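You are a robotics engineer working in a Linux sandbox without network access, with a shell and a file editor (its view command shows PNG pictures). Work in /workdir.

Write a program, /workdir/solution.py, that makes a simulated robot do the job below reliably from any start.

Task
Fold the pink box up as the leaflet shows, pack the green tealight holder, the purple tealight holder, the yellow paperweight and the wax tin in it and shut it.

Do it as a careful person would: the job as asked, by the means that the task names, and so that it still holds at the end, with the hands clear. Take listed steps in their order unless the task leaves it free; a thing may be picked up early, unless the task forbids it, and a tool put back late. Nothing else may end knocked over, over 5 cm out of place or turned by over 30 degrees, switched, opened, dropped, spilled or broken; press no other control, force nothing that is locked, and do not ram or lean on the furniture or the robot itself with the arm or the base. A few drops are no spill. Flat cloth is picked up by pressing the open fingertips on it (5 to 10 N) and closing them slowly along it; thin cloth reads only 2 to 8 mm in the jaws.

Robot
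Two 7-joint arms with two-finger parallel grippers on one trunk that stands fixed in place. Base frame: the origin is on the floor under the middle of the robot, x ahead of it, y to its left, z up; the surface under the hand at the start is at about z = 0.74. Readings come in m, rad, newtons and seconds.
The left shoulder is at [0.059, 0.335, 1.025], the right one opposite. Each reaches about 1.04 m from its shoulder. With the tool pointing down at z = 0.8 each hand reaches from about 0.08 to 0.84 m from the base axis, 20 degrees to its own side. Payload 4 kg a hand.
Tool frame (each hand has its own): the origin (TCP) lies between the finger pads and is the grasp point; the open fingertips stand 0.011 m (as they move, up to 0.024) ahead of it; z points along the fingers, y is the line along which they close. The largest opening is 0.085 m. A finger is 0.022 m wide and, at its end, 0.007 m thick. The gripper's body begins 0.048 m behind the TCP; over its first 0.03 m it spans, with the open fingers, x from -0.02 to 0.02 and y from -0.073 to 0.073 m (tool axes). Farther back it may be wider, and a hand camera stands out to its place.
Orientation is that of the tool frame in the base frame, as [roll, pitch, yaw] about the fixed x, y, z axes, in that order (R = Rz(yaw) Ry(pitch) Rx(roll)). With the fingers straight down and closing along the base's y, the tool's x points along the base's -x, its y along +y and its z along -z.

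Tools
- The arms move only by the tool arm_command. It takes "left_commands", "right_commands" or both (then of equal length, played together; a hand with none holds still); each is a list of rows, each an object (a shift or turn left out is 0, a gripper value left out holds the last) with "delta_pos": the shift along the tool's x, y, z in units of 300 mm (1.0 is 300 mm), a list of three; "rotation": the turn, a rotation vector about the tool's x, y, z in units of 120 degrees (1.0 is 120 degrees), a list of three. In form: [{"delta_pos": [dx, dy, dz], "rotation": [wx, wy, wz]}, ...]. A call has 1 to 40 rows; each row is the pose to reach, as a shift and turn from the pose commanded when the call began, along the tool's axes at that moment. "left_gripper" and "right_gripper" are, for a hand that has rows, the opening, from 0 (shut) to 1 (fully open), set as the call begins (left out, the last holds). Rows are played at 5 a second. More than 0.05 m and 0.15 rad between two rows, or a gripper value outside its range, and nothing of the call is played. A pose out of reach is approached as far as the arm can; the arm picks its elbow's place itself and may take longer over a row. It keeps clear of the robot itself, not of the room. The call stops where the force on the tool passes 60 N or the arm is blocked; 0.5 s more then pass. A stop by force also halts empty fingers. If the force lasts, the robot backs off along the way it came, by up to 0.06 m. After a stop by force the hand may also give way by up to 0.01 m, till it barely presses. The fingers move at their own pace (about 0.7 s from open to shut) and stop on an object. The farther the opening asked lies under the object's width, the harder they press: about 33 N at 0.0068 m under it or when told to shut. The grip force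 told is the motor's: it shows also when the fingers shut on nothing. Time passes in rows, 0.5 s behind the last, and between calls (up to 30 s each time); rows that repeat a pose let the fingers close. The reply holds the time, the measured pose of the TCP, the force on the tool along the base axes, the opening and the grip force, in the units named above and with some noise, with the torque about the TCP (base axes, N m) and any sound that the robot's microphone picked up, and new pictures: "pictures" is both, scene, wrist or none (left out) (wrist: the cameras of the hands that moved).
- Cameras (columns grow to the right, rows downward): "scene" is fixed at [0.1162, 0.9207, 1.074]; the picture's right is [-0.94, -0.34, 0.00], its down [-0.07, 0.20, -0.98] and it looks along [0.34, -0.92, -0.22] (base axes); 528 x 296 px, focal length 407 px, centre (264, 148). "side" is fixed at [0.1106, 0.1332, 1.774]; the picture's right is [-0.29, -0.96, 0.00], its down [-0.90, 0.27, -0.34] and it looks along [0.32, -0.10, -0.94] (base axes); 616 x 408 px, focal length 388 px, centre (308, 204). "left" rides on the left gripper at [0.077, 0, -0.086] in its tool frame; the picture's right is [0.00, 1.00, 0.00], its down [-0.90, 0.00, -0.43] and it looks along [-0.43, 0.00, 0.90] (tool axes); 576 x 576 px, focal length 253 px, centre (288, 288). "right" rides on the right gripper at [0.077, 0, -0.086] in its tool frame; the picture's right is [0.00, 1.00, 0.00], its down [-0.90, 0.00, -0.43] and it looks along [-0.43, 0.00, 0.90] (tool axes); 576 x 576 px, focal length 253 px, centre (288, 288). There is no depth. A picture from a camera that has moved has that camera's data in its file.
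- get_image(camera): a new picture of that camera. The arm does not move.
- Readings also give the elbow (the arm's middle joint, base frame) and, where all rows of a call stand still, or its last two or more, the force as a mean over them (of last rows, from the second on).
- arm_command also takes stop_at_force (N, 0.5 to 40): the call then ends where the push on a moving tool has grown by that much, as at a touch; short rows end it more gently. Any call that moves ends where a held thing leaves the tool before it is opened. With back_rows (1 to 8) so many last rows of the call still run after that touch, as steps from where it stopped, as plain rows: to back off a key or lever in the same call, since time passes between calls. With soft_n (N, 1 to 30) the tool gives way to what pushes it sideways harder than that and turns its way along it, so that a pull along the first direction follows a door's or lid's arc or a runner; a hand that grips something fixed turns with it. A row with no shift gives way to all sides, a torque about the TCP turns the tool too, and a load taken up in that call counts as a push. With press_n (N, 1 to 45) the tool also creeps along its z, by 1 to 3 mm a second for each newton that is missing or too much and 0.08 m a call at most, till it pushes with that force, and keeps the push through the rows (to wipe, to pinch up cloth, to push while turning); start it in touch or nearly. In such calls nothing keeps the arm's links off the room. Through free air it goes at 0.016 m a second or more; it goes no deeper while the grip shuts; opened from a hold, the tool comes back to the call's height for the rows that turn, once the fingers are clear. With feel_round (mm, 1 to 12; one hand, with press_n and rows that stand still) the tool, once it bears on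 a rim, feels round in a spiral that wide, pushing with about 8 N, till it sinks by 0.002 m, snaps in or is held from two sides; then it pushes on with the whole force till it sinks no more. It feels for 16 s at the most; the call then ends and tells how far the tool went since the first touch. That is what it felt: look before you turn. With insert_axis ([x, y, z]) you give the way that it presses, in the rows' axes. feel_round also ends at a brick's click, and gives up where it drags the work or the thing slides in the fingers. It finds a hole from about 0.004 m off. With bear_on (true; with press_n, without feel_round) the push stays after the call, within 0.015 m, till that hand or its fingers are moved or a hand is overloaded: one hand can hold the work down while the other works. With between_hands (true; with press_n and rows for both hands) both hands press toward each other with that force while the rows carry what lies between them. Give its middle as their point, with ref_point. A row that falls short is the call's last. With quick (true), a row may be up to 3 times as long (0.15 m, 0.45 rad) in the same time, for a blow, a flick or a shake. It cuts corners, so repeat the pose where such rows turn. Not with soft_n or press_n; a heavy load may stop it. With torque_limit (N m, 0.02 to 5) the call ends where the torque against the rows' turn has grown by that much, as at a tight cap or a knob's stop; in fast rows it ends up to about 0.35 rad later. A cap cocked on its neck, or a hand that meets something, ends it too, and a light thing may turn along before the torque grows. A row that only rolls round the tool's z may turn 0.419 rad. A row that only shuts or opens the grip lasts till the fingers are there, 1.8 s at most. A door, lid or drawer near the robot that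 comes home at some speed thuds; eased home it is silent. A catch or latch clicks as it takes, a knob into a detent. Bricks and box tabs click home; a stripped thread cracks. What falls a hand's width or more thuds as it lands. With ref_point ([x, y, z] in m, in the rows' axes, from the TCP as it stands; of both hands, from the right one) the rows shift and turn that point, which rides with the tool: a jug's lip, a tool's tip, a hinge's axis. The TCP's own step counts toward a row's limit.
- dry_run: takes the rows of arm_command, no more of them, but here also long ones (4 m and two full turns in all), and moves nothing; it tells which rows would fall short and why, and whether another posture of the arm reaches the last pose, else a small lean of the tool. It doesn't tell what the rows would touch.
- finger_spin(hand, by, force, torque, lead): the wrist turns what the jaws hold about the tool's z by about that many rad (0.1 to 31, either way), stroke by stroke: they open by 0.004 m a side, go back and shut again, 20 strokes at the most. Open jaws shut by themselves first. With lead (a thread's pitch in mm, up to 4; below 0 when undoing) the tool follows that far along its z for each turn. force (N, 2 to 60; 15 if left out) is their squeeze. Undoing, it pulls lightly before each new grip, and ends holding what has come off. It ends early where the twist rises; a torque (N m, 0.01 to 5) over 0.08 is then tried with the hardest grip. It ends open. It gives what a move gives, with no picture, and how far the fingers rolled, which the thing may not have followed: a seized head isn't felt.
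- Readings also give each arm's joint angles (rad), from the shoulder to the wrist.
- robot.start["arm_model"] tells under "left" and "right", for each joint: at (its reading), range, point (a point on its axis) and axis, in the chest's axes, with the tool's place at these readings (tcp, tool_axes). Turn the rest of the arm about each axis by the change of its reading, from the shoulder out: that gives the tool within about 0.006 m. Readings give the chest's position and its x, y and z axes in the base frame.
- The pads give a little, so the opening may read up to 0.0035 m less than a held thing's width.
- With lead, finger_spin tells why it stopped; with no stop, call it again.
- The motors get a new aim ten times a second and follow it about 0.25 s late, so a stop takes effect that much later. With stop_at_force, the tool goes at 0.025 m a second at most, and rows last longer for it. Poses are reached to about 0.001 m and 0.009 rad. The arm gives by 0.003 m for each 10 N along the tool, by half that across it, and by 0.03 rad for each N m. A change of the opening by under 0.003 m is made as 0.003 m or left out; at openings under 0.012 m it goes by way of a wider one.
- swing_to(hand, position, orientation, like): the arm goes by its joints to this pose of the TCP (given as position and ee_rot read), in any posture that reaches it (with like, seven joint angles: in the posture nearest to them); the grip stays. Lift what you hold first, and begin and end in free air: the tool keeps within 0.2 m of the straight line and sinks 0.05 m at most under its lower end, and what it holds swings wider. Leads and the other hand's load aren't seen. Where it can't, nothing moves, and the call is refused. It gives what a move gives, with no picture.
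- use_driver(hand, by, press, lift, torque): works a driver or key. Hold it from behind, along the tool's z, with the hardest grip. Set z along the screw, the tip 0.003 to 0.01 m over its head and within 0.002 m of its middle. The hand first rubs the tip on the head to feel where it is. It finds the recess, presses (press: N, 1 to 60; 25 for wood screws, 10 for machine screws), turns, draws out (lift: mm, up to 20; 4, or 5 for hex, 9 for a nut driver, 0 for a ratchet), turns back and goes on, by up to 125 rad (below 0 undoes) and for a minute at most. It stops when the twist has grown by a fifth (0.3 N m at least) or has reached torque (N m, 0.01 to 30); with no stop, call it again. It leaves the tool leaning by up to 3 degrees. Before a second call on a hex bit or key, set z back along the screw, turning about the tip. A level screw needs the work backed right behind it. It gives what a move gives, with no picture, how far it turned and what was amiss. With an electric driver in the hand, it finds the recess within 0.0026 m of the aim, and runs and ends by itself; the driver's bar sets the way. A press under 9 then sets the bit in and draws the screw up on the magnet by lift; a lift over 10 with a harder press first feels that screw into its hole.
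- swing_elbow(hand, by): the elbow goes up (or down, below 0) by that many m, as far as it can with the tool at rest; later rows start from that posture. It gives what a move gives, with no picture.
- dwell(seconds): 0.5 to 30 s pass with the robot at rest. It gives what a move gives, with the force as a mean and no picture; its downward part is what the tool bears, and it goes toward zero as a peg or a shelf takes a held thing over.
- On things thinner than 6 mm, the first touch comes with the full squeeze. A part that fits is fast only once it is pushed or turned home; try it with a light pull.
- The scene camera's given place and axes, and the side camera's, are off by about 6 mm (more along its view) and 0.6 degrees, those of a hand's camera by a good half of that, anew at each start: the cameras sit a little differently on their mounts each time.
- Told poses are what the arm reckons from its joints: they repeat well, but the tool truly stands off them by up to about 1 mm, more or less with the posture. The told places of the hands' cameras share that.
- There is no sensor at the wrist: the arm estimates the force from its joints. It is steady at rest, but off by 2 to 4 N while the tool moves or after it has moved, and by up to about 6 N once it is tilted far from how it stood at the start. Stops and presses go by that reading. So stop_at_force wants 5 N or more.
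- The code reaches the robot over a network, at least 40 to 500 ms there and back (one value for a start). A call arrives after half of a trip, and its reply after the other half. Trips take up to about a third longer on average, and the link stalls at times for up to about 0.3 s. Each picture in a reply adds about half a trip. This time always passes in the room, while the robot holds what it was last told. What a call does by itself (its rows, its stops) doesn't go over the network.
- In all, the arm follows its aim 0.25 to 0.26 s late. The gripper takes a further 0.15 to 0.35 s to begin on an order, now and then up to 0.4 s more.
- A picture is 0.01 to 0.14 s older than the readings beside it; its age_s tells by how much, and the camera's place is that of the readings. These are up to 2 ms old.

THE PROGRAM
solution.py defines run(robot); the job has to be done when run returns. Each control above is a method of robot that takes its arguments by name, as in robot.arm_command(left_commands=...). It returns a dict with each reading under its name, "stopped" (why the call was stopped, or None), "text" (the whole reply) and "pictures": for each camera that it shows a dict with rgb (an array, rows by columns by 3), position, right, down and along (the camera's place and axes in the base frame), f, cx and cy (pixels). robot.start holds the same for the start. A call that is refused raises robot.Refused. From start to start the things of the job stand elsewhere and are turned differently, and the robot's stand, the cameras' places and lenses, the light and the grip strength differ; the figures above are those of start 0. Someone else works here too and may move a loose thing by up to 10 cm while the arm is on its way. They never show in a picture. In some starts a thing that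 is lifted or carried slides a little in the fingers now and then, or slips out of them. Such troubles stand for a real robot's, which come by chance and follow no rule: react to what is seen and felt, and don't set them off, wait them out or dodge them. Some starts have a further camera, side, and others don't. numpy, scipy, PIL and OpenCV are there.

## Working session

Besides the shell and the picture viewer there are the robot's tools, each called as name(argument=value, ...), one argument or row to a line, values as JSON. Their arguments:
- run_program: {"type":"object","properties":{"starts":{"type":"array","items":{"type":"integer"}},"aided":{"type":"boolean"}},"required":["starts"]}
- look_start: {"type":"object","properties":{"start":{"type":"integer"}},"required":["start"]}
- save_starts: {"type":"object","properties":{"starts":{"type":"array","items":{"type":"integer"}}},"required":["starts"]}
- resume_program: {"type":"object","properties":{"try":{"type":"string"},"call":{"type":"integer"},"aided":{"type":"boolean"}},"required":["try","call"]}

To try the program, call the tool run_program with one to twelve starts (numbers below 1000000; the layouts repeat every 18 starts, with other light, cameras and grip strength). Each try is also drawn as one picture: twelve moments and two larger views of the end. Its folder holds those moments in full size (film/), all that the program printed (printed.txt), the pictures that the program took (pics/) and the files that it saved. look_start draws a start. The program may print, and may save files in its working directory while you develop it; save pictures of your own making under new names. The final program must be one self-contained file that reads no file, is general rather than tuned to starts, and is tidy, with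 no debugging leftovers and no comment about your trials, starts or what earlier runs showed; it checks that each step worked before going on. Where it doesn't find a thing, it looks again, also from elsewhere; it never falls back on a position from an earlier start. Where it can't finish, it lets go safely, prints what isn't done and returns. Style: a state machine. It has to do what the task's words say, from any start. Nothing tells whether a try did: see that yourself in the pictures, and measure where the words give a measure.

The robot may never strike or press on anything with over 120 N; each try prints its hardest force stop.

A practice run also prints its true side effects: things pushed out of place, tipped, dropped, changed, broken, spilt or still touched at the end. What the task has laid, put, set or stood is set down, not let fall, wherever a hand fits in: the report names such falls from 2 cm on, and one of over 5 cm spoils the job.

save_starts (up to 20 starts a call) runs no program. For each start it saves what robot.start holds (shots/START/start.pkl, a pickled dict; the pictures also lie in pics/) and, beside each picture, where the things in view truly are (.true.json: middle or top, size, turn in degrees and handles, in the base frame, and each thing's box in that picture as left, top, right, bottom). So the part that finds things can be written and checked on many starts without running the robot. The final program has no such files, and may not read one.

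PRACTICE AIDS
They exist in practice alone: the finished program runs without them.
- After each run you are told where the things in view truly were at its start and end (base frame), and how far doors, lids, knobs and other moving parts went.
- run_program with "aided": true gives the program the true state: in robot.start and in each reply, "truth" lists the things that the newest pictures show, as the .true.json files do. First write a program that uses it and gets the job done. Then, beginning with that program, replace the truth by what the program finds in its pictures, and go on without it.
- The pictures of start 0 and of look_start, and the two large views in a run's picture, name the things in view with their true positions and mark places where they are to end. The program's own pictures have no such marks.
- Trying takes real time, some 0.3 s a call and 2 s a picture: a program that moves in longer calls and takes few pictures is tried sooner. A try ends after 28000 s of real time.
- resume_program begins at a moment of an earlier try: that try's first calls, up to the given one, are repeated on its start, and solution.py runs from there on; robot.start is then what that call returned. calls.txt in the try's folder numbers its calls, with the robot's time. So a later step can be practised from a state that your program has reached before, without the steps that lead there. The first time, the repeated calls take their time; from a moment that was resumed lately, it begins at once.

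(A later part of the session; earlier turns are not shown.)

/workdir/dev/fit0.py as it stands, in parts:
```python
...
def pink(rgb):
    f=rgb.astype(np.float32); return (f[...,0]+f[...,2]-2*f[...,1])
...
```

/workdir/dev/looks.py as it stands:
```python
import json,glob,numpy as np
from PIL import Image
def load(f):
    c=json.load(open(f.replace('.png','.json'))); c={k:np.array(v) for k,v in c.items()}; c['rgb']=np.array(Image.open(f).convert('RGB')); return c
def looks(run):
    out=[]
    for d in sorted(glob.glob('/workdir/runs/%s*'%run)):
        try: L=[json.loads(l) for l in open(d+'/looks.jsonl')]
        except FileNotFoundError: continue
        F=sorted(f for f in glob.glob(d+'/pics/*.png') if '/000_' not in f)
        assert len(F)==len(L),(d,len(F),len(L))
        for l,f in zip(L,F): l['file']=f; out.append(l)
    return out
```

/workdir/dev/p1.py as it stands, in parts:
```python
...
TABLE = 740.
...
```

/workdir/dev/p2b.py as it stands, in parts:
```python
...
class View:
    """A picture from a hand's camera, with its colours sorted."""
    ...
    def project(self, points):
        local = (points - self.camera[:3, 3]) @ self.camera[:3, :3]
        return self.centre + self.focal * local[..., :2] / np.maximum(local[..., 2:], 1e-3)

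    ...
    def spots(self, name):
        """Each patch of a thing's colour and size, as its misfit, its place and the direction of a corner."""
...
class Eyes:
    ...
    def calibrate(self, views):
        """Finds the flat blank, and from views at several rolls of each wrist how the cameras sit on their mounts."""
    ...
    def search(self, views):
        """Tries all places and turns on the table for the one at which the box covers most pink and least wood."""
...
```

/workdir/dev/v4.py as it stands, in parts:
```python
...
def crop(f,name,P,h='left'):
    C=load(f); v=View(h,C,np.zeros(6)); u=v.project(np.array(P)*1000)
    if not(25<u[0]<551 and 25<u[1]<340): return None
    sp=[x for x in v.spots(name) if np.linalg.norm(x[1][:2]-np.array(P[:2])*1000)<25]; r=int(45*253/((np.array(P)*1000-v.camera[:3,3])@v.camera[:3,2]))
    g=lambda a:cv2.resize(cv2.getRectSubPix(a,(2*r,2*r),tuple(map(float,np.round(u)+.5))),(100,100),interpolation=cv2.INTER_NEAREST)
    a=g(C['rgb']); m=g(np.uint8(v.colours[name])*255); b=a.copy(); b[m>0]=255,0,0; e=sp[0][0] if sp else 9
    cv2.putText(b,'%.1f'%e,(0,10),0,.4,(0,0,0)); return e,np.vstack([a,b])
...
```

```bash
cd /workdir && sed -n 401,766p dev/p3.py; cat dev/p4.py
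```

```text
        arms.move({hand: path}, step=8)
        self.eyes.creases.update(ROLLED)
        self.seat_tabs(helper)
        self.retreat(*HANDS)

    def seat_tabs(self, hand):
        """Pinches the double wall and rocks it till the tabs have slid over the floor into their slots."""
        arms = self.arms
        arms.choose(lambda: [{hand: [self.pincher(hand, y, 0) for y in (-52, -66)],
                              other(hand): [self.presser(other(hand))]}], hands=[hand])
        self.let_go(hand)
        self.approach(hand, lambda: self.pincher(hand, -52, 62), 62, 100)
        arms.move({hand: self.pincher(hand, -52, 62)}, step=20)
        for y, gap in ((-54, 44), (-59, 30), (-64, 18)):
            arms.move({hand: self.pincher(hand, y, gap)}, gap=gap, step=4, rest=2)
        presser, top = other(hand), self.presser(other(hand))
        arms.move({presser: [raised(arms.aim[presser], 40), raised(top, 15)]}, step=15)
        for force in (48, 48, 51, 51, 54, 54):
            arms.move({hand: self.pincher(hand, -66, 15)}, gap=0, rest=7)
            for rock in (6, 11, -5):
                rocked = self.pincher(hand, -66, 15, rock)
                if arms.gap(hand) > 12 and arms.margin({hand: [rocked]}) > -5:
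                    arms.move({hand: rocked}, rest=2)
            arms.move({hand: self.pincher(hand, -67, 11)})
            if arms.gap(hand) < 12:
                self.bear(presser, top, force)
                for gap in (9, 14, 9):
                    if not arms.clicks:
                        arms.grip(hand, gap)
                self.let_go(presser)
            if arms.clicks:
                self.eyes.settle(LOCKED)
                self.bent = []
                arms.move({hand: self.pincher(hand, -65, 40)}, gap=40, rest=3)
                arms.lift(hand, to=self.height(90))
                return
            arms.move({hand: self.pincher(hand, -65, 25)}, gap=25, rest=3)
        arms.move({hand: self.pincher(hand, -52, 62)}, gap=62, rest=3)
        raise Trouble('the tabs do not click into their slots')

    def draw_nearer(self):
        """Pulls the box along its own length, over ground that the blank covered, till the lid is in reach."""
        arms = self.arms
        arms.obstacles = NO_POINTS

        def merit(way):
            wings = [max(min(self.room(section), arms.margin({hand: section.extent(175)}) - 10)
                         for y in WING_PLACES for section in (self.wing_section(hand, y - way, 0, inward)
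                                                              for inward in (True, False))) for hand in HANDS]
            flap = max(arms.spare_reach(hand, self.at((0, 313 - way, 0))) for hand in HANDS)
            return min(4 * min(wings), flap, 12) - way / 20

        way = max((0, *range(20, min(self.eyes.free_ahead(self.overview(350, 160, 0)), 145) - 4, 5)), key=merit)
        self.retreat(*HANDS)
        if not way:
            return
        if self.eyes.creases['floor'] > 10:
            self.set_down()
        hand, camera = arms.choose(lambda h, c: [{h: [self.at((0, y, 32), -UP, c) for y in (-40, -52 - way)]}],
                                   HANDS, (90, -90))
        self.approach(hand, lambda: self.at((0, -40, 32), -UP, camera))
        arms.move({hand: self.at((0, -40, 32), -UP, camera)})
        arms.move({hand: [self.at((0, y, 32), -UP, camera) for y in (-52 - way, -44 - way)]}, step=8)
        self.eyes.box = shifted(self.eyes.box, -way * self.eyes.box[:3, 1])
        arms.lift(hand, to=self.height(110))
        self.eyes.track(hand)
        self.retreat(hand)

    def fold_back(self):
        """One hand holds the lid on the table while the other tips the tray up till it stands on the back wall."""
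        arms, eyes, self.bent = self.arms, self.eyes, []
        start = eyes.creases['floor'] + eyes.creases['back wall']
        if eyes.creases['floor'] > 28:
            return

        def section(hand, tilt):
            return Section(eyes.box, (self.side(hand) * 20, END_HINGE), -90, 0, False, -self.side(hand) * tilt)

        def pusher(hand, tilt, angle, off=0.):
            return section(hand, tilt).finger(*tray_point(angle, -FRONT - off, 41))

        def stance(hand, lean, camera):
            side = -self.side(hand)
            return (side * 25, 180, CARD), slant(side * lean, 5), 90 + side * camera

        def plan(tilt, lean, camera, hand):
            yield {hand: [pusher(hand, tilt, angle) for angle in (0, 30, 60, 90)],
                   other(hand): [self.resting(*stance(hand, lean, camera))]}

        tilt, lean, camera, hand = arms.choose(plan, (10, 20), (18, 26), (-90, -45, 0), HANDS)
        eyes.loose.add('floor')
        self.hold(other(hand), *stance(hand, lean, camera), brace=-90, height=90 + 2 * eyes.creases['back wall'])
        eyes.creases['floor'] = start
        eyes.settle({'back wall': 0})
        self.approach(hand, lambda: pusher(hand, tilt, start, 15), height=90 + 2 * start)
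        arms.move({hand: [pusher(hand, tilt, start, 15), pusher(hand, tilt, start, 5)]})
        for angles, forces in ((np.arange(start, 91, 2), (11, 11)), (np.arange(88, 39, -4), (8, -4))):
            arms.move({hand: [arms.pushing(hand, pusher(hand, tilt, angle),
                                           force * eyes.box[:3, :3] @ (0, *cos_sin(-angle)))
                              for angle, force in zip(angles, np.linspace(*forces, len(angles)))]}, step=7, rest=1)
        arms.move({hand: pusher(hand, tilt, 40, 40)})
        self.stands(hand, 'floor', 28, 55)
        self.retreat(*HANDS)

    def wing_section(self, hand, y, tilt=0, inward=True):
        side = self.side(hand)
        return Section(self.eyes.box, (side * LID_HALF, y), self.outward(hand), WING, inward, side * tilt)

    def fold_wing(self, hand):
        side, name = self.side(hand), self.panel(hand, 'wing')
        if self.eyes.creases[name] > 84:
            return
        y = max(WING_PLACES, key=lambda y: self.room(self.wing_section(hand, y)))

        def stance(lean, camera):
            return (-side * 38, y - 50, CARD), slant(-side * lean, -12), camera

        def plan(tilt, lean, inward, camera):
            yield {hand: self.wing_section(hand, y, tilt, inward).extent(175),
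                   other(hand): [self.resting(*stance(lean, camera))]}

        tilt, lean, inward, camera = self.arms.choose(plan, (0, 10, 20), (10, 20), (True, False),
                                                      (self.outward(other(hand)), -90, 90))
        self.hold(other(hand), *stance(lean, camera), brace=self.outward(hand))
        self.approach(hand, lambda: self.wing_section(hand, y, tilt, inward).finger(WING + 7, 0))
        self.fold_panel(hand, self.wing_section(hand, y, tilt, inward), name, 175)
        self.retreat(other(hand))
        self.view_from(hand, side * 40, y - 30)
        self.stands(hand, name, 84, 110)
        self.eyes.settle({name: self.eyes.creases[name]})
        self.retreat(*HANDS)

    def fold_flap(self):
        if self.eyes.creases['flap'] > 45:
            return

        def section(hand, tilt):
            return Section(self.eyes.box, (0, END_HINGE + WALL + LID), 90, FLAP, True, self.side(hand) * tilt)

        def stance(hand, camera):
            side = -self.side(hand)
            return (0, 138, CARD), slant(side * 15, -15), 90 + side * camera

        def plan(tilt, camera, hand):
            yield {hand: section(hand, tilt).extent(115), other(hand): [self.resting(*stance(hand, camera))]}

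        tilt, camera, hand = self.arms.choose(plan, (0, 10, 20), (-90, -135, -180), HANDS)
        self.hold(other(hand), *stance(hand, camera), brace=90)
        self.approach(hand, lambda: section(hand, tilt).finger(FLAP + 7, 0))
        self.fold_panel(hand, section(hand, tilt), 'flap', 115)
        self.stands(hand, 'flap', 42, 70)
        self.retreat(*HANDS)

    def set_down(self):
        """Takes the tipped tray by one side and rocks it back onto its floor, so that the lid rises."""
        arms, eyes, self.bent = self.arms, self.eyes, []
        start = eyes.creases['floor']

        def pinching(hand, lean, camera, angle, short=0.):
            out, up = tray_point(angle, 0, 37)
            tool = self.at((self.side(hand) * SIDE_HINGE, END_HINGE - out, up), slant(0, lean + angle), camera, CARD)
            return shifted(tool, -short * tool[:3, 2])

        def plan(lean, camera, hand):
            yield {hand: [pinching(hand, lean, camera, angle) for angle in (start, 0)]}

        arms.obstacles = NO_POINTS
        *attitude, hand = arms.choose(plan, (-15, -25, -5), (-90, 90), HANDS)
        self.approach(hand, lambda: pinching(hand, *attitude, start, 35), 30, 165)
        arms.move({hand: [pinching(hand, *attitude, start, short) for short in (35, 0)]}, step=20)
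        arms.move({hand: arms.aim[hand]}, gap=0, rest=5)
        if not 1 < arms.gap(hand) < 6:
            raise Trouble('the side of the box is not between the fingers')
        arms.move({hand: [pinching(hand, *attitude, angle) for angle in np.linspace(start, 0, 15)]}, rest=1)
        arms.grip(hand, 30)
        arms.move({hand: pinching(hand, *attitude, 0, 35)})
        eyes.creases.update({'floor': 0, 'back wall': start})
        eyes.loose.add('lid')
        self.stands(hand, 'back wall', 22, 55)
        eyes.settle({'floor': 0})
        self.retreat(*HANDS)

    def on_front(self, hand, x, lean, camera):
        """The place, the direction and the camera's side of a finger that holds the box by its front wall."""
        side = self.side(hand)
        return (side * x, -68, WALL + CARD), slant(side * lean[0], lean[1]), 90 + side * camera

    def in_box(self, name):
        """A thing's place in the box frame."""
        return moved(np.linalg.inv(self.eyes.box), self.eyes.things[name][0])[:2]

    def lies_well(self, name):
        return np.linalg.norm(self.in_box(name) - THINGS[name].slot) < 7

    def pack(self, name):
        arms, eyes, thing = self.arms, self.eyes, THINGS[name]
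        self.bent = []
        if self.lies_well(name):
            return
        hand, tool, camera, lean = self.reach_for(name)
        arms.move({hand: tool}, step=12)
        arms.move({hand: tool}, gap=thing.width - 8, rest=5)
        trail = [tool]

        def carry(*path, step=25):
            if abs(arms.gap(hand) - thing.width) > 5 or arms.move({hand: list(path)}, step=step, carrying=True):
                raise Trouble('the %s is not between the fingers' % name)
            trail.extend(path)

        def over(x, y, z):
            return self.at((x, y, z + GRIP), pitched(camera, lean), camera, thing.width)

        try:
            carry(*self.way_to_box(name, tool))
            carry(*arms.straight(hand, pose(trail[-1][:3, 3], over(0, 0, 0)[:3, :3])))
            entry = thing.slot[0], thing.slot[1] + 5 * np.sign(thing.slot[1])
            carry(raised(trail[-1], over(*entry, 64)[2, 3] - trail[-1][2, 3]), over(*entry, 64))
            eyes.match([eyes.look(hand)])
            carry(over(*entry, 64), over(*entry, 34))
            carry(over(*entry, CARD + 4), over(*thing.slot, CARD + 3), step=7)
            arms.move({hand: over(*thing.slot, CARD - 3)}, step=3, rest=1)
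        except Trouble:
            if arms.gap(hand) > thing.width - 5:
                arms.move({hand: trail[::-1]}, step=25)
            raise
        finally:
            arms.move({hand: arms.pose(hand)})
            arms.grip(hand, max(arms.gap(hand), thing.width) + 5)
        arms.lift(hand, to=self.height(110))
        if not eyes.find([eyes.look(hand)], name, 3.5) or not self.lies_well(name):
            raise Trouble('the %s does not lie in its place' % name)
        self.retreat(hand)

    def way_to_box(self, name, tool):
        """Low over the table and round the open lid to a place beside the box where the hand can turn."""
        x, y = self.in_box(name)
        if abs(x) < SIDE_HINGE and abs(y) < END_HINGE:
            return [raised(tool, 64)]
        places = [(x, y)] + [(np.sign(x) * max(abs(x), 200), y), (np.sign(x) * 185, min(y, 0))] * bool(y > -100)
        return [shifted(tool, self.eyes.box[:3, :3] @ (*np.subtract(place, (x, y)), 36)) for place in places]

    def grasp(self, name, azimuth, lean):
        return fingertip(self.eyes.things[name][0] + GRIP * UP, pitched(azimuth, lean), heading(azimuth),
                         THINGS[name].width)

    def plan_grasp(self, name, gap):
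        """The hand, its attitude on a thing and its camera's side in the box that leave the most room."""
        arms, eyes, flats = self.arms, self.eyes, self.eyes.things[name][1]
        obstacles = np.vstack([eyes.card_points(), eyes.thing_points(name)])
        azimuths = np.arange(0, 360, 15) if flats is None else flats + 90 + np.arange(0, 360, 60)
        merits = {}
        for lean, hand in product((0, 10, 20, 28), HANDS):
            if max(merits.values(), default=0) > 15 - lean / 2:
                break
            for camera, azimuth in product((-90, 90), azimuths):
                tool = self.grasp(name, azimuth, lean)
                goal = self.at((*THINGS[name].slot, GRIP), pitched(camera, lean), camera, gap)
                way = [tool, *self.way_to_box(name, tool)[-2:], goal]
                outside = moved(tool, hand_balls(gap + 20)[:-3, :3] * (1.4, 1.1, 1))
                merits[hand, azimuth, lean, camera] = (
                    min(arms.margin({hand: way, other(hand): [arms.at_home(other(hand), 0)]}),
                        clearance(tool, obstacles, gap), 15)
                    - 30 * eyes.clutter(outside) - lean / 2 - max(-self.side(hand) * self.in_box(name)[0], 0) / 15
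                    - abs(arms.posture(hand, way[-2])[6] - arms.posture(hand, goal)[6]) / 50)
        return max(merits, key=merits.get)

    def reach_for(self, name):
        """Brings an open hand over a thing. Returns the hand, the pose to grip at and the rest of the plan."""
        arms, eyes, gap = self.arms, self.eyes, THINGS[name].width + 18
        for _ in range(4):
            place = eyes.things[name][0]
            hand, azimuth, lean, camera = self.plan_grasp(name, gap)
            hover = raised(self.grasp(name, azimuth, lean), 68)
            arms.travel(hand, hover, self.height(190 if arms.spare_reach(hand, raised(hover, 120)) > 0 else 90), gap)
            if eyes.find([eyes.look(hand)], name):
                found, flats = eyes.things[name]
                askew = 0 if flats is None else (flats + 120 - azimuth) % 60 - 30
                if np.linalg.norm(found - place) < 8 and abs(askew) < 10:
                    tool = self.grasp(name, azimuth + askew, lean)
                    arms.move({hand: [raised(tool, 45), raised(tool, 22)]})
                    return hand, tool, camera, lean
            else:
                self.retreat(hand)
                self.seek(name)
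            self.retreat(*HANDS)
        raise Trouble('the %s does not stay where it is' % name)

    def lid_hand(self, hand, camera, place, tilt=0.):
        """The open hand along the lid, with its rear fingertip at this y and z and the front one lower by the tilt."""
        middle = place - STRADDLE / 2 * np.array(cos_sin(tilt))
        return self.at((self.side(hand) * 12, *middle), slant(0, -tilt), camera, STRADDLE)

    def fence(self, hand, x=0, y=83.5, z=40):
        """The open fingers side by side behind the back wall."""
        return self.at((self.side(hand) * x, y, z), slant(0, 14 - x / 10), 90, 70)

    def plan_shutting(self, catch):
        """How the hand that shuts the lid is turned, and how the other one holds the box clear of the lid."""
        swept = np.vstack([placed(panel_frames(self.eyes.box, {**self.eyes.creases, 'back wall': 90, 'lid': lid}),
                                  rims_on('lid'))
                           for lid in (16, 24, 32)])
        stances = [stance for stance in product((64, 78), ((26, -10), (33, 0), (33, -10), (20, -20)),
                                                (-135, -120, -150, -180, -90))
                   if min(clearance(self.resting(*self.on_front(hand, *stance)), swept) for hand in HANDS) > 12]

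        def plan(tilt, stance, hand, camera):
            first = self.lid_hand(hand, camera, catch, tilt)
            yield {hand: [first, raised(first, 80)] + [self.lid_hand(hand, camera, on_lid(lid, 16)) for lid in (0, 32)],
                   other(hand): [self.resting(*self.on_front(other(hand), *stance))]}
            yield {hand: [self.lid_hand(hand, camera, on_lid(lid, 40)) for lid in (32, 75)],
                   other(hand): [self.fence(other(hand), x, 105, 60) for x in (0, 140)]}

        return self.arms.choose(plan, (0, 12), stances, HANDS, (0, 180))

    def shut_lid(self):
        """One hand draws the lid over, holds it with the rear finger and tucks the flap in with the front one."""
        arms, eyes = self.arms, self.eyes
        wall, lid = eyes.creases['back wall'], eyes.creases['lid']
        catch = behind_lid(wall, lid) + (14, 0)
        tilt, stance, hand, camera = self.plan_shutting(catch)
        helper, self.bent = other(hand), ['lid', 'flap']

        def follow(places, tilt=0., **options):
            arms.move({hand: [self.lid_hand(hand, camera, place, tilt) for place in places]}, **options)

        if wall + lid < 115:
            self.hold(helper, *self.on_front(helper, *stance), 22)
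        self.approach(hand, lambda: self.lid_hand(hand, camera, catch, tilt), STRADDLE, catch[1] + 80)
        path = [self.lid_hand(hand, camera, behind_lid(angle, lid), np.interp(angle, [30, 80], [tilt, 0]))
                for angle in np.arange(wall - 2, min(90, 120 - lid), 2.5)]
        follow([catch], tilt)
        arms.move({hand: path + [self.lid_hand(hand, camera, on_lid(angle, 16))
                                 for angle in (8, 16, 24, 32) if angle > min(lid, 30)]}, step=12)
        self.go_behind(helper)
        if wall + lid < 115:
            eyes.creases.update({'back wall': 90, 'lid': 28})
            eyes.match([eyes.look(hand)])
        arms.move({helper: self.fence(helper)}, step=8)
        follow([on_lid(angle, 16) for angle in np.linspace(37, 66.5, 7)])
        follow([on_lid(66.5, 44)], step=7)
        follow([tucking(23.5)], 4, step=4, rest=1)
        follow([tucking(slope) for slope in range(22, 7, -2)], 4, rest=1)
        for _ in range(3):
            follow([(STRADDLE - 66, WALL + CARD + 11)], 2, step=3, rest=2)
            follow([(STRADDLE - 71, WALL + CARD - 3)], -5, step=3, rest=2)
            if arms.tip(hand)[2] < self.height(WALL + CARD + 4):
                break
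        else:
            raise Trouble('the lid does not go down')
        eyes.creases.update({'back wall': 89, 'lid': 92, 'flap': 88})
        arms.move({hand: raised(arms.aim[hand], 20)}, step=5)
        arms.move({hand: raised(arms.aim[hand], 50), helper: self.fence(helper, y=105)})
        arms.lift(hand, to=self.height(110))
        eyes.track(hand)
        self.stands(hand, 'lid', 84, 110)
        self.retreat(*HANDS)

    def go_behind(self, hand):
        """Takes the holding hand round the box and stands its open fingers a little behind the back wall."""
        arms = self.arms
        self.let_go(hand)
        away = shifted(arms.aim[hand], self.eyes.box[:3, :3] @ (self.side(hand) * 40, -5, 30))
        arms.move({hand: away})
        arms.travel(hand, self.fence(hand, 140, 105, 60), self.height(85), 70)
        arms.move({hand: [self.fence(hand, 0, 105, 60), self.fence(hand, y=105)]})
        arms.arrive(hand, self.fence(hand, y=105))


TRIES = 4
# what to do, how, and how many states to go back when it fails
STATES = [
    ('find the box and the things', Job.survey, 0),
    ('fold up one side', lambda job: job.fold_side('left'), 0),
    ('fold up the other side', lambda job: job.fold_side('right'), 0),
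    ('fold in two ears', lambda job: job.fold_ears('right'), 0),
    ('fold in the other two ears', lambda job: job.fold_ears('left'), 0),
    ('roll the front wall over the ears', Job.lock_front, 0),
    ('bring the lid within reach', Job.draw_nearer, 0),
    ('fold the back wall', Job.fold_back, 0),
    ('fold one wing', lambda job: job.fold_wing('left'), 2),
    ('fold the other wing', lambda job: job.fold_wing('right'), 3),
    ('fold the flap', Job.fold_flap, 4),
    ('set the box down on its floor', Job.set_down, 4),
    *[('pack the ' + name, lambda job, name=name: job.pack(name), 0) for name in THINGS],
    ('shut the lid', Job.shut_lid, 0),
]


def run(robot):
    job, state, failures, shaken = Job(robot), 0, [0] * len(STATES), False
    while state < len(STATES):
        title, action, back = STATES[state]
        try:
            if shaken:
                job.take_stock()
            action(job)
            state, shaken = state + 1, False
        except (Trouble, robot.Refused) as trouble:
            print('Could not %s: %s.' % (title, trouble))
            job.withdraw()
            failures[state] += 1
            if failures[state] == TRIES:
                print('Not done: %s.' % '; '.join(entry[0] for entry in STATES[state:]))
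                return
            state, shaken = state - back, state > 0
    print('The box is folded, packed and shut.')
```

```bash
cd /workdir && ls runs/055_start15/pics | sed -n 1,200p | tr '\n' ' '; cat dev/m.py; cat dev/v6.py; cat dev/v7.py
```

```text
000_left.json 000_left.png 000_right.json 000_right.png 000_scene.json 000_scene.png 000_side.json 000_side.png 010_left.json 010_left.png 011_right.json 011_right.png 017_left.json 017_left.png 018_right.json 018_right.png 024_left.json 024_left.png 025_right.json 025_right.png 032_right.json 032_right.png 041_left.json 041_left.png 056_left.json 056_left.png 064_left.json 064_left.png 074_right.json 074_right.png 089_right.json 089_right.png 095_left.json 095_left.png 104_right.json 104_right.png 112_right.json 112_right.png 114_right.json 114_right.png 122_right.json 122_right.png 129_right.json 129_right.png 136_left.json 136_left.png 144_left.json 144_left.png 146_left.json 146_left.png 154_left.json 154_left.png 161_left.json 161_left.png 168_right.json 168_right.png 179_right.json 179_right.png 199_left.json 199_left.png 222_left.json 222_left.png 223_right.json 223_right.png 227_left.json 227_left.png 233_left.json 233_left.png 238_left.json 238_left.png 247_right.json 247_right.png 256_right.json 256_right.png 262_right.json 262_right.png 269_left.json 269_left.png 287_left.json 287_left.png 293_left.json 293_left.png 300_right.json 300_right.png 318_right.json 318_right.png 322_right.json 322_right.png 331_left.json 331_left.png 344_left.json 344_left.png 349_left.json 349_left.png 357_left.json 357_left.png 363_left.json 363_left.png 370_left.json 370_left.png 377_left.json 377_left.png 382_right.json 382_right.png 390_right.json 390_right.png 397_right.json 397_right.png 402_right.json 402_right.png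 410_right.json 410_right.png 417_right.json 417_right.png 421_left.json 421_left.png 435_left.json 435_left.png 436_right.json 436_right.png 440_left.json 440_left.png 441_right.json 441_right.png 446_left.json 446_left.png 452_left.json 452_left.png 458_left.json 458_left.png 459_right.json 459_right.png 463_left.json 463_left.png 464_right.json 464_right.png 468_left.json 468_left.png 469_right.json 469_right.png 473_left.json 473_left.png 481_left.json 481_left.png 488_left.json 488_left.png 493_left.json 493_left.png 500_right.json 500_right.png 510_right.json 510_right.png 522_right.json 522_right.png 524_right.json 524_right.png 533_left.json 533_left.png 534_right.json 534_right.png 538_left.json 538_left.png 539_right.json 539_right.png 545_right.json 545_right.png 564_right.json 564_right.png 566_right.json 566_right.png import sys
from PIL import Image
# usage: m.py out cols scale files[:x0,y0,x1,y1]
out,cols,sc=sys.argv[1],int(sys.argv[2]),float(sys.argv[3])
ims=[]
for f in sys.argv[4:]:
    c=None
    if ':' in f: f,c=f.split(':'); c=tuple(map(int,c.split(',')))
    im=Image.open(f).convert('RGB')
    if c: im=im.crop(c)
    ims.append(im.resize((int(im.width*sc),int(im.height*sc)),Image.LANCZOS))
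w=max(i.width for i in ims); h=max(i.height for i in ims)
W=Image.new('RGB',(w*cols,h*((len(ims)+cols-1)//cols)))
for k,i in enumerate(ims): W.paste(i,((k%cols)*w,(k//cols)*h))
W.save(out)
"""thing finder over all recorded looks: misses, errors, false finds"""
import sys; sys.path.insert(0,'dev')
exec(''.join(open('dev/%s.py'%p).read() for p in ('p1','p2a','p2b')))
from looks import *
import glob,collections
def one(d):
    log=open(d+'/log.txt').read(); m=re.search(r"V calibrate.*?(\{.*\})",log)
    if not m: return []
    M=eval(m.group(1)); out=[]; L=[l for l in looks(d[5:]) if d[5:]+'/' in l['file']]
    for l in L:
        v=View(l['cam'],load(l['file']),np.array(M[l['cam']]))
        for n in THINGS:
            if n not in l['truth']: continue
            c=np.array(l['truth'][n]['centre'])*1000; s=sorted(v.spots(n),key=lambda s:s[0])
            if s and s[0][0]<3.5: out.append((n,s[0][0],np.linalg.norm(s[0][1][:2]-c[:2]),l['file'][5+9:]))
    n=re.search(r'#(\d+) pic right[^\n]*\n   V free (\d+)',log)
    if n:
        ls=[l for l in L if l['n'] in (int(n.group(1))-1,int(n.group(1)))]; E=Eyes(None); E.box=np.array(ls[0]['box'])
        print(d,'free',n.group(2),E.free_ahead([View(l['cam'],load(l['file']),np.array(M[l['cam']])) for l in ls]))
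    return out
if __name__=='__main__':
    from multiprocessing import Pool
    R=sum(Pool(2).map(one,[d for a in sys.argv[1:] for d in sorted(glob.glob('runs/%s*'%a))]),[])
    for n in THINGS:
        for lo,hi in ((0,1.2),(1.2,2.2),(2.2,3.5)):
            r=[x for x in R if x[0]==n and lo<=x[1]<hi]
            if r: print(n[:3],lo,len(r),'med %.1f'%np.median([x[2] for x in r]),[(round(x[1],1),round(x[2]),x[3]) for x in r if x[2]>6][:3],sum(x[2]>6 for x in r))
"""replays every single-view measure of the given runs"""
import sys,re,time; sys.path.insert(0,'dev')
exec(''.join(open('dev/%s.py'%p).read() for p in ('p1','p2a','p2b')))
from looks import *
import glob
def one(d):
    log=open(d+'/log.txt').read(); m=re.search(r"V calibrate.*?(\{.*\})",log); out=[]
    if not m: return out
    M=eval(m.group(1)); L={l['n']:l for l in looks(d[5:]) if d[5:]+'/' in l['file']}
    for blk in re.split(r'\n(?=#)',log):
        n=int(re.match(r'#(\d+)',blk).group(1))
        if 'V measure' not in blk or n-1 in L: continue
        l=L[n]; A={k[9:].replace('lid ',''):t['now'] for k,t in l['truth'].items() if 'now' in t}; C=l['creases']
        for name in [k for k in A if k in C and abs(A[k]-C[k])>20]:
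            E=Eyes(None); E.box=np.array(l['box']); E.creases=dict(C); E.loose={k for k in C if 5<C[k] and k not in LOCKED}
            try: r=E.measure([View(l['cam'],load(l['file']),np.array(M[l['cam']]))],name)-A[name]
            except Trouble: r=99
            out.append((name.split(' ',1)[-1] if name[0] in 'lr' else name,round(r)))
    return out
if __name__=='__main__':
    from multiprocessing import Pool
    R=sum(Pool(2).map(one,[d for a in sys.argv[1:] for d in sorted(glob.glob('runs/%s*'%a))]),[])
    for n in sorted({r[0] for r in R}): print(n,sorted(r[1] for r in R if r[0]==n))
```

```bash
cd /workdir && P=runs/055_start15/pics; python3 dev/m.py dev/a.png 3 0.8 $P/446_left.png $P/452_left.png $P/458_left.png $P/463_left.png $P/468_left.png $P/524_right.png; cat dev/looks.py
```

```text
import json,glob,numpy as np
from PIL import Image
def load(f):
    c=json.load(open(f.replace('.png','.json'))); c={k:np.array(v) for k,v in c.items()}; c['rgb']=np.array(Image.open(f).convert('RGB')); return c
def looks(run):
    out=[]
    for d in sorted(glob.glob('/workdir/runs/%s*'%run)):
        try: L=[json.loads(l) for l in open(d+'/looks.jsonl')]
        except FileNotFoundError: continue
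        F=sorted(f for f in glob.glob(d+'/pics/*.png') if '/000_' not in f)
        assert len(F)==len(L),(d,len(F),len(L))
        for l,f in zip(L,F): l['file']=f; out.append(l)
    return out
```

View /workdir/dev/a.png

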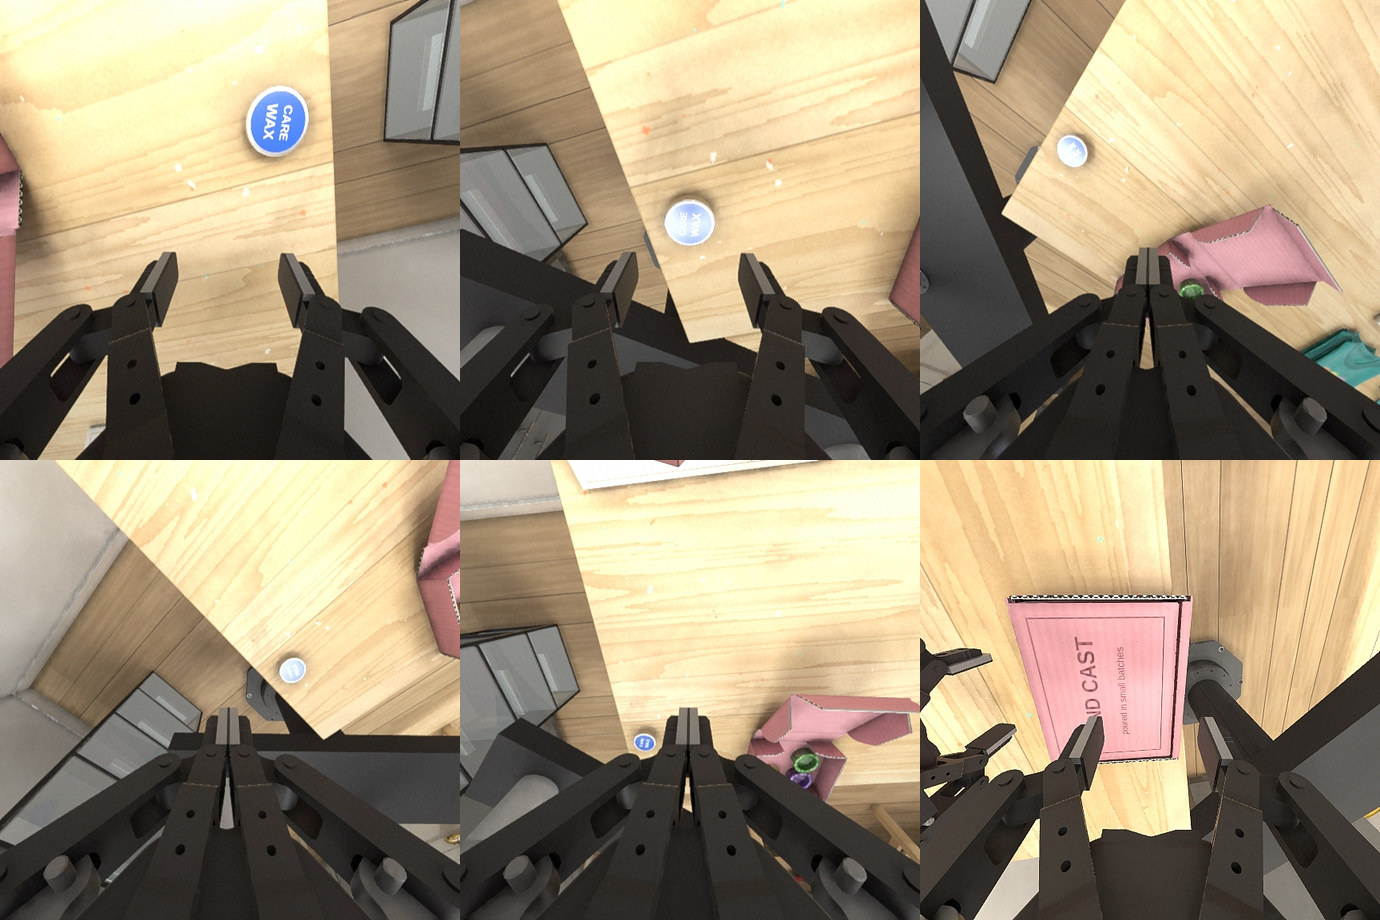

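```bash
cd /workdir && cat > dev/x2.py <<'E'
import sys; sys.path.insert(0,'dev')
exec(''.join(open('dev/%s.py'%p).read() for p in ('p1','p2a','p2b')))
from looks import *
from PIL import Image
log=open('runs/055_start15/log.txt').read(); M=eval(re.search(r"V calibrate.*?(\{.*\})",log).group(1))
out=[]
for l in looks('055_start15'):
    if not any(k in l['file'] for k in ('435_l','440_l','446_l','452_l','458_l','463_l','468_l','473_l')): continue
    p=load(l['file']); v=View(l['cam'],p,np.array(M[l['cam']]))
    if 'wax tin' not in l['truth']: print(l['file'],'none'); continue
    c=np.array(l['truth']['wax tin']['centre'])*1000; c[2]=TABLE+18
    u=v.project(c).astype(int); R=int(v.focal*19/((c-v.camera[:3,3])@v.camera[:3,2]))
    red,green,blue=cv2.split(cv2.GaussianBlur(np.float32(p['rgb']),(0,0),.7)); warm=(red-blue)/v.light
    s=np.s_[u[1]-R*2//3:u[1]+R*2//3+1,u[0]-R*2//3:u[0]+R*2//3+1]
    print(l['file'][-12:],u,R,'rgb',np.median(p['rgb'][s].reshape(-1,3),0),'warm',np.percentile(warm[s],[10,50,90]).round(3),'pink',np.percentile(v.pink[s],[10,50,90]).round(3),[round(x[0],1) for x in v.spots('wax tin')])
    im=Image.fromarray(p['rgb']).crop((u[0]-2*R,u[1]-2*R,u[0]+2*R,u[1]+2*R)).resize((240,240),Image.LANCZOS); out.append(im)
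W=Image.new('RGB',(240*4,480))
for k,i in enumerate(out): W.paste(i,(k%4*240,k//4*240))
W.save('dev/a.png')
E
python3 dev/x2.py
```

```text
435_left.png [190 190] 15 rgb [252. 254. 255.] warm [-0.047 -0.004  0.   ] pink [-0.012 -0.001  0.002] [np.float64(9.2), np.float64(8.0)]
440_left.png [272 281] 13 rgb [213. 228. 253.] warm [-0.125 -0.053 -0.018] pink [-0.007  0.008  0.053] [np.float64(7.5), np.float64(4.2), np.float64(2.2)]
446_left.png [347 153] 32 rgb [111. 155. 254.] warm [-0.301 -0.195 -0.018] pink [-0.001  0.068  0.107] [np.float64(0.4), np.float64(0.7), np.float64(0.8)]
452_left.png [287 279] 26 rgb [228. 241. 254.] warm [-0.081 -0.031 -0.008] pink [-0.008 -0.002  0.028] []
458_left.png [190 189] 15 rgb [244. 253. 255.] warm [-0.067 -0.014 -0.003] pink [-0.013 -0.006  0.011] [np.float64(7.0), np.float64(5.2)]
463_left.png [366 262] 13 rgb [231. 244. 254.] warm [-0.046 -0.027 -0.009] pink [-0.009 -0.006  0.004] [np.float64(2.5)]
468_left.png [232 353] 11 rgb [130. 160. 230.] warm [-0.227 -0.16  -0.082] pink [0.019 0.064 0.093] [np.float64(0.4), np.float64(0.4), np.float64(0.5)]
473_left.png [287 274] 26 rgb [221. 235. 254.] warm [-0.105 -0.039 -0.012] pink [-0.007  0.002  0.045] [np.float64(6.6), np.float64(0.8)]
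```

View /workdir/dev/a.png

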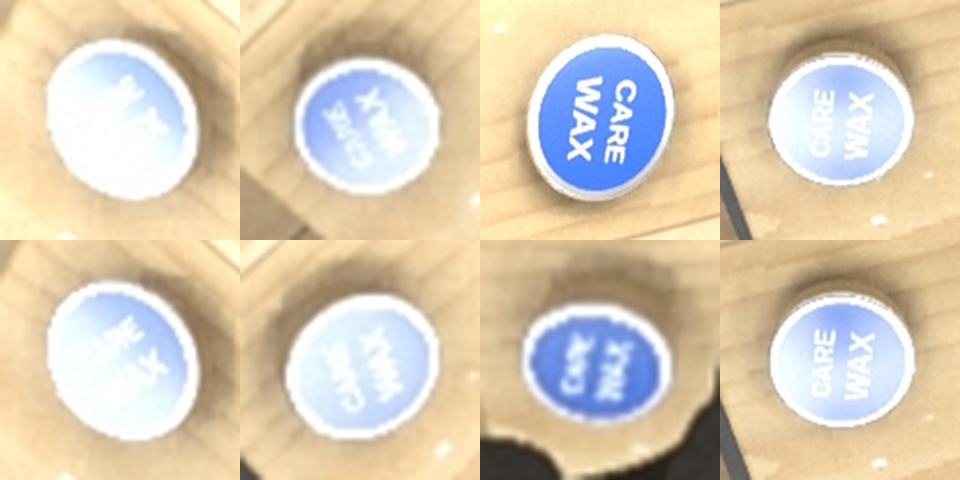

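```bash
cd /workdir && grep -n "V \|Could\|STATE\|state" runs/055_start15/log.txt | tail -32 | cut -c1-260; cat dev/ed.py
```

```text
775:   V find wax [ 0.4 -0.2]
811:   V match  [ 1.8 -2.4] -0.2 sup(759, 115) 
812:   V find gre [-0.4 -2. ]
813:   V find pur [-1.   0.4]
814:   V find yel [-0.4 -3. ]
815:   V find wax NOT FOUND
826:   V find wax [0.1 1. ]
836:   V find wax NOT FOUND
849:   V find wax NOT FOUND
858:   V find wax NOT FOUND
867:   V find wax [-3.5 -0.5]
875:   V find wax [-0.8 -1.7]
889:   V match  [-0.2 -2.2] -0.3 sup(151, 3) 
903:   V find wax [-2.2 -3.2]
914:   V match  [ 2.  -0.9] -0.4 sup(206, 3) lid+4
915:   V find wax [ 6.4 -0.4]
927:   V match  [ 0.  -1.1] -0.1 sup(244, 6) 
928:   V find gre [-5.9 -2.6]
929:   V find wax [-6.2 -0.7]
949:   V match  [0.9 7.3] -0.2 sup(158, 21) RB+5 bw+10 lid-11
974:   V match  [0.7 6.6] -0.4 sup(127, 3) LB+5 RB+7 bw+9
978:   V measure 79.44198521264897 [0.8 6.6] -0.4 sup(133, 3) LB+5 RB+8 bw+9 lid-12
1004:   V measure 79.0028876784865 [1.1 7.4] -0.4 sup(481, 217) LB+9 RB+8 bw+9 lid-12
1005:   V measure 106.49507232380799 [1.2 7.7] -0.3 sup(487, 201) LB+8 RB+9 bw+9 lid-16 flap+17
1006:   V match  [ 1.9 -3.9] -0.5 sup(593, 83) LB+8 RB-9 lid+8 flap+17
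1007:   V find gre NOT FOUND
1008:   V find pur NOT FOUND
1009:   V find yel NOT FOUND
1010:   V find wax NOT FOUND
1021:   V match  [ 1.  -1.9] -0.4 sup(141, 10) LB+8 RB-12 lid+8 flap+17
1059:   V match  [-0.1 -2.5] -0.7 sup(97, 8) LB+8 RB-14
1063:   V measure 91.14194459250145 [-0.1 -2.5] -0.7 sup(121, 5) LB+8 RB-14
def edit(f,*pairs):
    f='/workdir/dev/%s.py'%f; s=open(f).read()
    for a,b in pairs:
        if isinstance(a,tuple): i=s.index(a[0]); j=s.index(a[1],i) if a[1] else len(s); s=s[:i]+b+s[j:]
        else: assert s.count(a)==1,(s.count(a),a); s=s.replace(a,b)
    open(f,'w').write(s)
```

```bash
cd /workdir && sed -n 922,982p runs/055_start15/log.txt | cut -c1-230; for r in runs/055_start{0,4,1} runs/054*; do echo $r; grep "V match\|V measure" $r/log.txt | tail -5 | cut -c1-200; done
```

```text
#445 t=969 bear:910<hold:914<shut_lid:1508 | l3 [-56.1 -64.8  56.2] F[ 1  0 23] g0.0 q[ 28  41 -37 119  97  32  43]
      Ls=89 Rs=89 LF=90 RF=90 LB=86 RB=87 fw=89 top=85 in=94 bw=33 flap=54 Lw=89 Rw=89 [0.497, -0.063, 0.742] -52.0 0
#446 t=973 circle:392<travel:380<approach:893 | r15 [ 13.1 208.6 165.2] F[0 0 1] g62.4 q[ 22  57 -30  43  27  72 -95]
      Ls=89 Rs=89 LF=90 RF=90 LB=86 RB=87 fw=89 top=85 in=94 bw=33 flap=54 Lw=89 Rw=89 [0.497, -0.063, 0.741] -52.0 0
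#447 pic right Ls=89 Rs=89 LF=90 RF=90 LB=86 RB=87 fw=89 top=85 in=94 bw=33 flap=54 Lw=89 Rw=89 [0.497, -0.063, 0.741] -52.0 0
   V match  [ 0.  -1.1] -0.1 sup(244, 6) 
   V find gre [-5.9 -2.6]
   V find wax [-6.2 -0.7]
#448 t=974 approach:896<shut_lid:1509<g:1689 | r1 [ 13.4 209.  165.9] F[ 3 -1  1] g62.4 q[ 22  57 -30  43  27  72 -96]
      Ls=89 Rs=89 LF=90 RF=90 LB=86 RB=87 fw=89 top=85 in=94 bw=33 flap=54 Lw=89 Rw=89 [0.497, -0.063, 0.741] -52.0 0
#449 t=976 follow:1505<shut_lid:1512<g:1689 | r3 [ 14.  209.1  78.6] F[ 1 -1  1] g62.7 q[ 22  61 -28  51  28  61 -98]
      Ls=89 Rs=89 LF=90 RF=90 LB=86 RB=87 fw=89 top=85 in=94 bw=33 flap=63 Lw=89 Rw=89 [0.497, -0.063, 0.741] -52.0 0
#450 t=983 shut_lid:1513<g:1689<final_run:1577 | r33 [ 12.8 -20.  150.4] F[0 2 1] g62.7 q[   9   36  -33   88   22   62 -100]
      Ls=89 Rs=89 LF=90 RF=90 LB=86 RB=87 fw=89 top=85 in=94 bw=33 lid=30 flap=55 Lw=89 Rw=89 [0.497, -0.063, 0.742] -52.0 0
#451 t=984 let_go:921<go_behind:1542<shut_lid:1515 | l3 [-56.  -66.   63.2] F[-1 -1  0] g0.0 q[ 28  40 -38 119  95  32  45]
      Ls=89 Rs=89 LF=90 RF=90 LB=86 RB=87 fw=89 top=85 in=94 bw=33 lid=29 flap=55 Lw=89 Rw=89 [0.495, -0.065, 0.741] -53.0 0
#452 t=985 go_behind:1544<shut_lid:1515<g:1689 | l2 [-95.7 -71.1  93.4] F[ 0 -1  1] g0.0 q[ 26  32 -40 125  91  31  46]
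      Ls=89 Rs=89 LF=90 RF=90 LB=86 RB=87 fw=89 top=85 in=94 bw=33 lid=29 flap=55 Lw=89 Rw=89 [0.495, -0.065, 0.741] -53.0 0
#453 t=989 circle:392<travel:378<go_behind:1545 | l14 [-225.1  142.2  191.4] F[-1 -1 -1] g0.0 q[-14  29 -47  96  23  65  48]
      Ls=89 Rs=89 LF=90 RF=90 LB=86 RB=87 fw=89 top=85 in=94 bw=33 lid=28 flap=55 Lw=89 Rw=89 [0.494, -0.066, 0.741] -53.0 0
#454 t=997 swing_to left q[-15  30 -49  96  24  65 -91]
      Ls=89 Rs=89 LF=90 RF=90 LB=86 RB=87 fw=89 top=85 in=94 bw=90 lid=28 flap=55 Lw=89 Rw=89 [0.494, -0.066, 0.741] -53.0 0
#455 t=998 circle:392<travel:380<go_behind:1545 | l5 [-140.2  104.5   59.9] F[-1 -1  1] g69.3 q[  1  47 -42  95  39  53 -97]
      Ls=89 Rs=89 LF=90 RF=90 LB=90 RB=87 fw=89 top=85 in=94 bw=90 lid=28 flap=55 Lw=89 Rw=89 [0.493, -0.067, 0.741] -53.0 0
#456 t=1000 go_behind:1546<shut_lid:1515<g:1689 | l5 [ -0.2 104.5  38.9] F[ 1 -1  1] g69.3 q[ 10  68 -46  55  30  74 -81]
      Ls=89 Rs=89 LF=90 RF=90 LB=90 RB=90 fw=89 top=85 in=94 bw=90 lid=28 flap=55 Lw=89 Rw=89 [0.492, -0.067, 0.741] -53.0 0
#457 pic right Ls=89 Rs=89 LF=90 RF=90 LB=90 RB=90 fw=89 top=85 in=94 bw=90 lid=28 flap=55 Lw=89 Rw=89 [0.492, -0.067, 0.741] -53.0 0
   V match  [0.9 7.3] -0.2 sup(158, 21) RB+5 bw+10 lid-11
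#458 t=1002 shut_lid:1519<g:1689<final_run:1577 | l3 [-0.8 82.8 38.8] F[1 0 1] g69.3 q[ 11  67 -46  57  30  73 -83]
      Ls=89 Rs=89 LF=90 RF=90 LB=90 RB=90 fw=89 top=85 in=94 bw=90 lid=28 flap=55 Lw=89 Rw=89 [0.492, -0.067, 0.741] -53.0 0
#459 t=1004 follow:1505<shut_lid:1520<g:1689 | r7 [ 13.6 -65.7  97.9] F[1 0 2] g62.7 q[   8   36  -31  101   23   49 -103]
      Ls=89 Rs=89 LF=90 RF=90 LB=90 RB=90 fw=89 top=85 in=94 bw=90 lid=63 flap=54 Lw=89 Rw=89 [0.492, -0.067, 0.741] -53.0 0
#460 t=1005 follow:1505<shut_lid:1521<g:1689 | r4 [ 13.2 -40.3  87.2] F[ 2 -3  1] g62.7 q[  10   39  -31   96   25   51 -104]
      Ls=89 Rs=89 LF=90 RF=90 LB=89 RB=89 fw=89 top=85 in=94 bw=84 lid=70 flap=65 Lw=89 Rw=89 [0.495, -0.065, 0.741] -53.0 0
#461 t=1007 follow:1505<shut_lid:1522<g:1689 | r7 [ 13.9 -19.7  75.9] F[ 0 -6  1] g63.3 q[  10   40  -29   98   27   45 -105]
      Ls=89 Rs=89 LF=90 RF=90 LB=89 RB=89 fw=89 top=85 in=94 bw=85 lid=72 flap=113 Lw=89 Rw=89 [0.496, -0.065, 0.741] -53.0 0
#462 t=1010 follow:1505<shut_lid:1523<g:1689 | r9 [ 13.7 -25.9  62.8] F[ 1 -3  6] g62.7 q[  11   40  -28  101   28   40 -107]
      Ls=89 Rs=89 LF=90 RF=90 LB=89 RB=89 fw=89 top=85 in=94 bw=86 lid=80 flap=110 Lw=89 Rw=89 [0.496, -0.065, 0.741] -53.0 0
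#463 t=1012 follow:1505<shut_lid:1525<g:1689 | r4 [ 13.6 -31.2  64.8] F[2 0 3] g63.3 q[  11   40  -28  100   27   43 -106]
      Ls=89 Rs=89 LF=90 RF=90 LB=90 RB=90 fw=89 top=85 in=94 bw=90 lid=75 flap=108 Lw=89 Rw=89 [0.495, -0.065, 0.741] -53.0 0
#464 t=1014 follow:1505<shut_lid:1526<g:1689 | r6 [ 13.3 -38.9  52.5] F[2 2 2] g61.2 q[  13   45  -28   92   25   54 -104]
      Ls=89 Rs=89 LF=90 RF=90 LB=90 RB=90 fw=89 top=85 in=94 bw=90 lid=90 flap=90 Lw=89 Rw=89 [0.493, -0.066, 0.741] -53.0 0
   ! stopped in row 6 (right hand): the held thing left the tool; the commanded pose is now the measured one
#465 t=1014 follow:1505<shut_lid:1526<g:1689 | r1 [ 12.9 -39.4  52.4] F[3 0 3] g61.2 q[  13   45  -28   92   25   54 -104]
      Ls=89 Rs=89 LF=90 RF=90 LB=90 RB=90 fw=89 top=85 in=94 bw=90 lid=91 flap=89 Lw=89 Rw=89 [0.493, -0.066, 0.741] -53.0 0
#466 t=1016 shut_lid:1532<g:1689<final_run:1577 | r4 [ 11.8 -39.3  71.8] F[ 1 -2  0] g60.9 q[  12   44  -29   91   23   57 -103]
      Ls=89 Rs=89 LF=90 RF=90 LB=90 RB=90 fw=89 top=85 in=94 bw=90 lid=91 flap=89 Lw=89 Rw=89 [0.493, -0.066, 0.741] -53.0 0
#467 t=1017 shut_lid:1533<g:1689<final_run:1577 | l2 [ -1.2 105.   39.6] F[ 0 -2  1] g69.3 q[ 10  68 -46  54  30  75 -80] | r2 [ 12.1 -40.  121.9] F[ 1 -2 -1] g60.9 q[  12   39  -30   88   21   63 -100]
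      Ls=89 Rs=89 LF=90 RF=90 LB=90 RB=90 fw=89 top=85 in=94 bw=90 lid=91 flap=89 Lw=89 Rw=89 [0.493, -0.066, 0.741] -53.0 0
#468 t=1018 lift:327<shut_lid:1534<g:1689 | r1 [ 11.9 -40.1 121.5] F[ 1 -2 -1] g60.9 q[  12   39  -30   88   21   63 -100]
      Ls=89 Rs=89 LF=90 RF=90 LB=90 RB=90 fw=89 top=85 in=94 bw=90 lid=91 flap=89 Lw=89 Rw=89 [0.493, -0.066, 0.741] -53.0 0
#469 pic right Ls=89 Rs=89 LF=90 RF=90 LB=90 RB=90 fw=89 top=85 in=94 bw=90 lid=91 flap=89 Lw=89 Rw=89 [0.493, -0.066, 0.741] -53.0 0
   V match  [0.7 6.6] -0.4 sup(127, 3) LB+5 RB+7 bw+9
#470 t=1019 lift:327<stands:942<shut_lid:1536 | r1 [ 12.4 -40.8 121.5] F[ 1 -2 -1] g60.9 q[  12   39  -30   88   21   63 -100]
      Ls=89 Rs=89 LF=90 RF=90 LB=90 RB=90 fw=89 top=85 in=94 bw=90 lid=91 flap=89 Lw=89 Rw=89 [0.493, -0.066, 0.741] -53.0 0
#471 pic right Ls=89 Rs=89 LF=90 RF=90 LB=90 RB=90 fw=89 top=85 in=94 bw=90 lid=91 flap=89 Lw=89 Rw=89 [0.493, -0.066, 0.741] -53.0 0
   V measure 79.44198521264897 [0.8 6.6] -0.4 sup(133, 3) LB+5 RB+8 bw+9 lid-12
   == 16 TROUBLE the lid stands at 79 degrees
#472 t=1024 lift:327<withdraw:990<final_run:1581 | l5 [ -0.9 104.7 229.7] F[ 1 -1  0] g69.3 q[ 15  58 -47  34  25  99 -78]
      Ls=89 Rs=89 LF=90 RF=90 LB=90 RB=90 fw=89 top=85 in=94 bw=90 lid=91 flap=89 Lw=88 Rw=89 [0.493, -0.066, 0.741] -53.0 0
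#473 t=1026 go_home:335<withdraw:990<final_run:1581 | l6 [-228.5  134.   198.4] F[0 0 1] g69.3 q[-17  31 -53  96  27  66 -80]
runs/055_start0
   V match  [0.9 0.8] 0.4 sup(180, 8) in+4 lid+7
   V match  [ 0.5 -1.2] 0.6 sup(220, 0) in+4
   V match  [ 0.2 -1.7] 0.3 sup(163, 6) in+4
   V match  [ 0.9 -2.2] 0.3 sup(110, 32) 
   V measure 93.76090939036376 [ 1.1 -2. ] 0.3 sup(123, 10) 
runs/055_start4
   V match  [-0.1  1.2] 0.4 sup(208, 1) 
   V match  [-1.5  1. ] 0.1 sup(265, 9) 
   V match  [-1.9  1.1] -0.1 sup(160, 0) RB-4
   V match  [-2.5  1.2] -0.4 sup(110, 5) RB-4
   V measure 90.92989480636052 [-2.4  1.2] -0.4 sup(131, 4) RB-4
runs/055_start1
   V match  [1.1 0.2] 0.1 sup(201, 3) 
   V match  [ 0.3 -0.6] 0.0 sup(250, 14) 
   V match  [-0.   0.3] -0.4 sup(179, 3) 
   V match  [ 0.1 -0.4] 0.1 sup(115, 9) 
   V measure 90.67230675836629 [ 0.2 -0.4] 0.1 sup(134, 9) 
runs/054_start5
   V match  [2.8 0.5] 0.2 sup(173, 7) Rw-90
   V match  [-0.9 -0.5] 0.5 sup(176, 34) Rw-90
   V match  [-2.3 -0.1] 0.3 sup(156, 40) Rw-90
   V match  [-2.2 -0.1] 0.4 sup(110, 31) Rw-90
   V measure 32.5565077826849 [-2.5 -0.3] 0.4 sup(135, 16) lid-59 Rw-90
```

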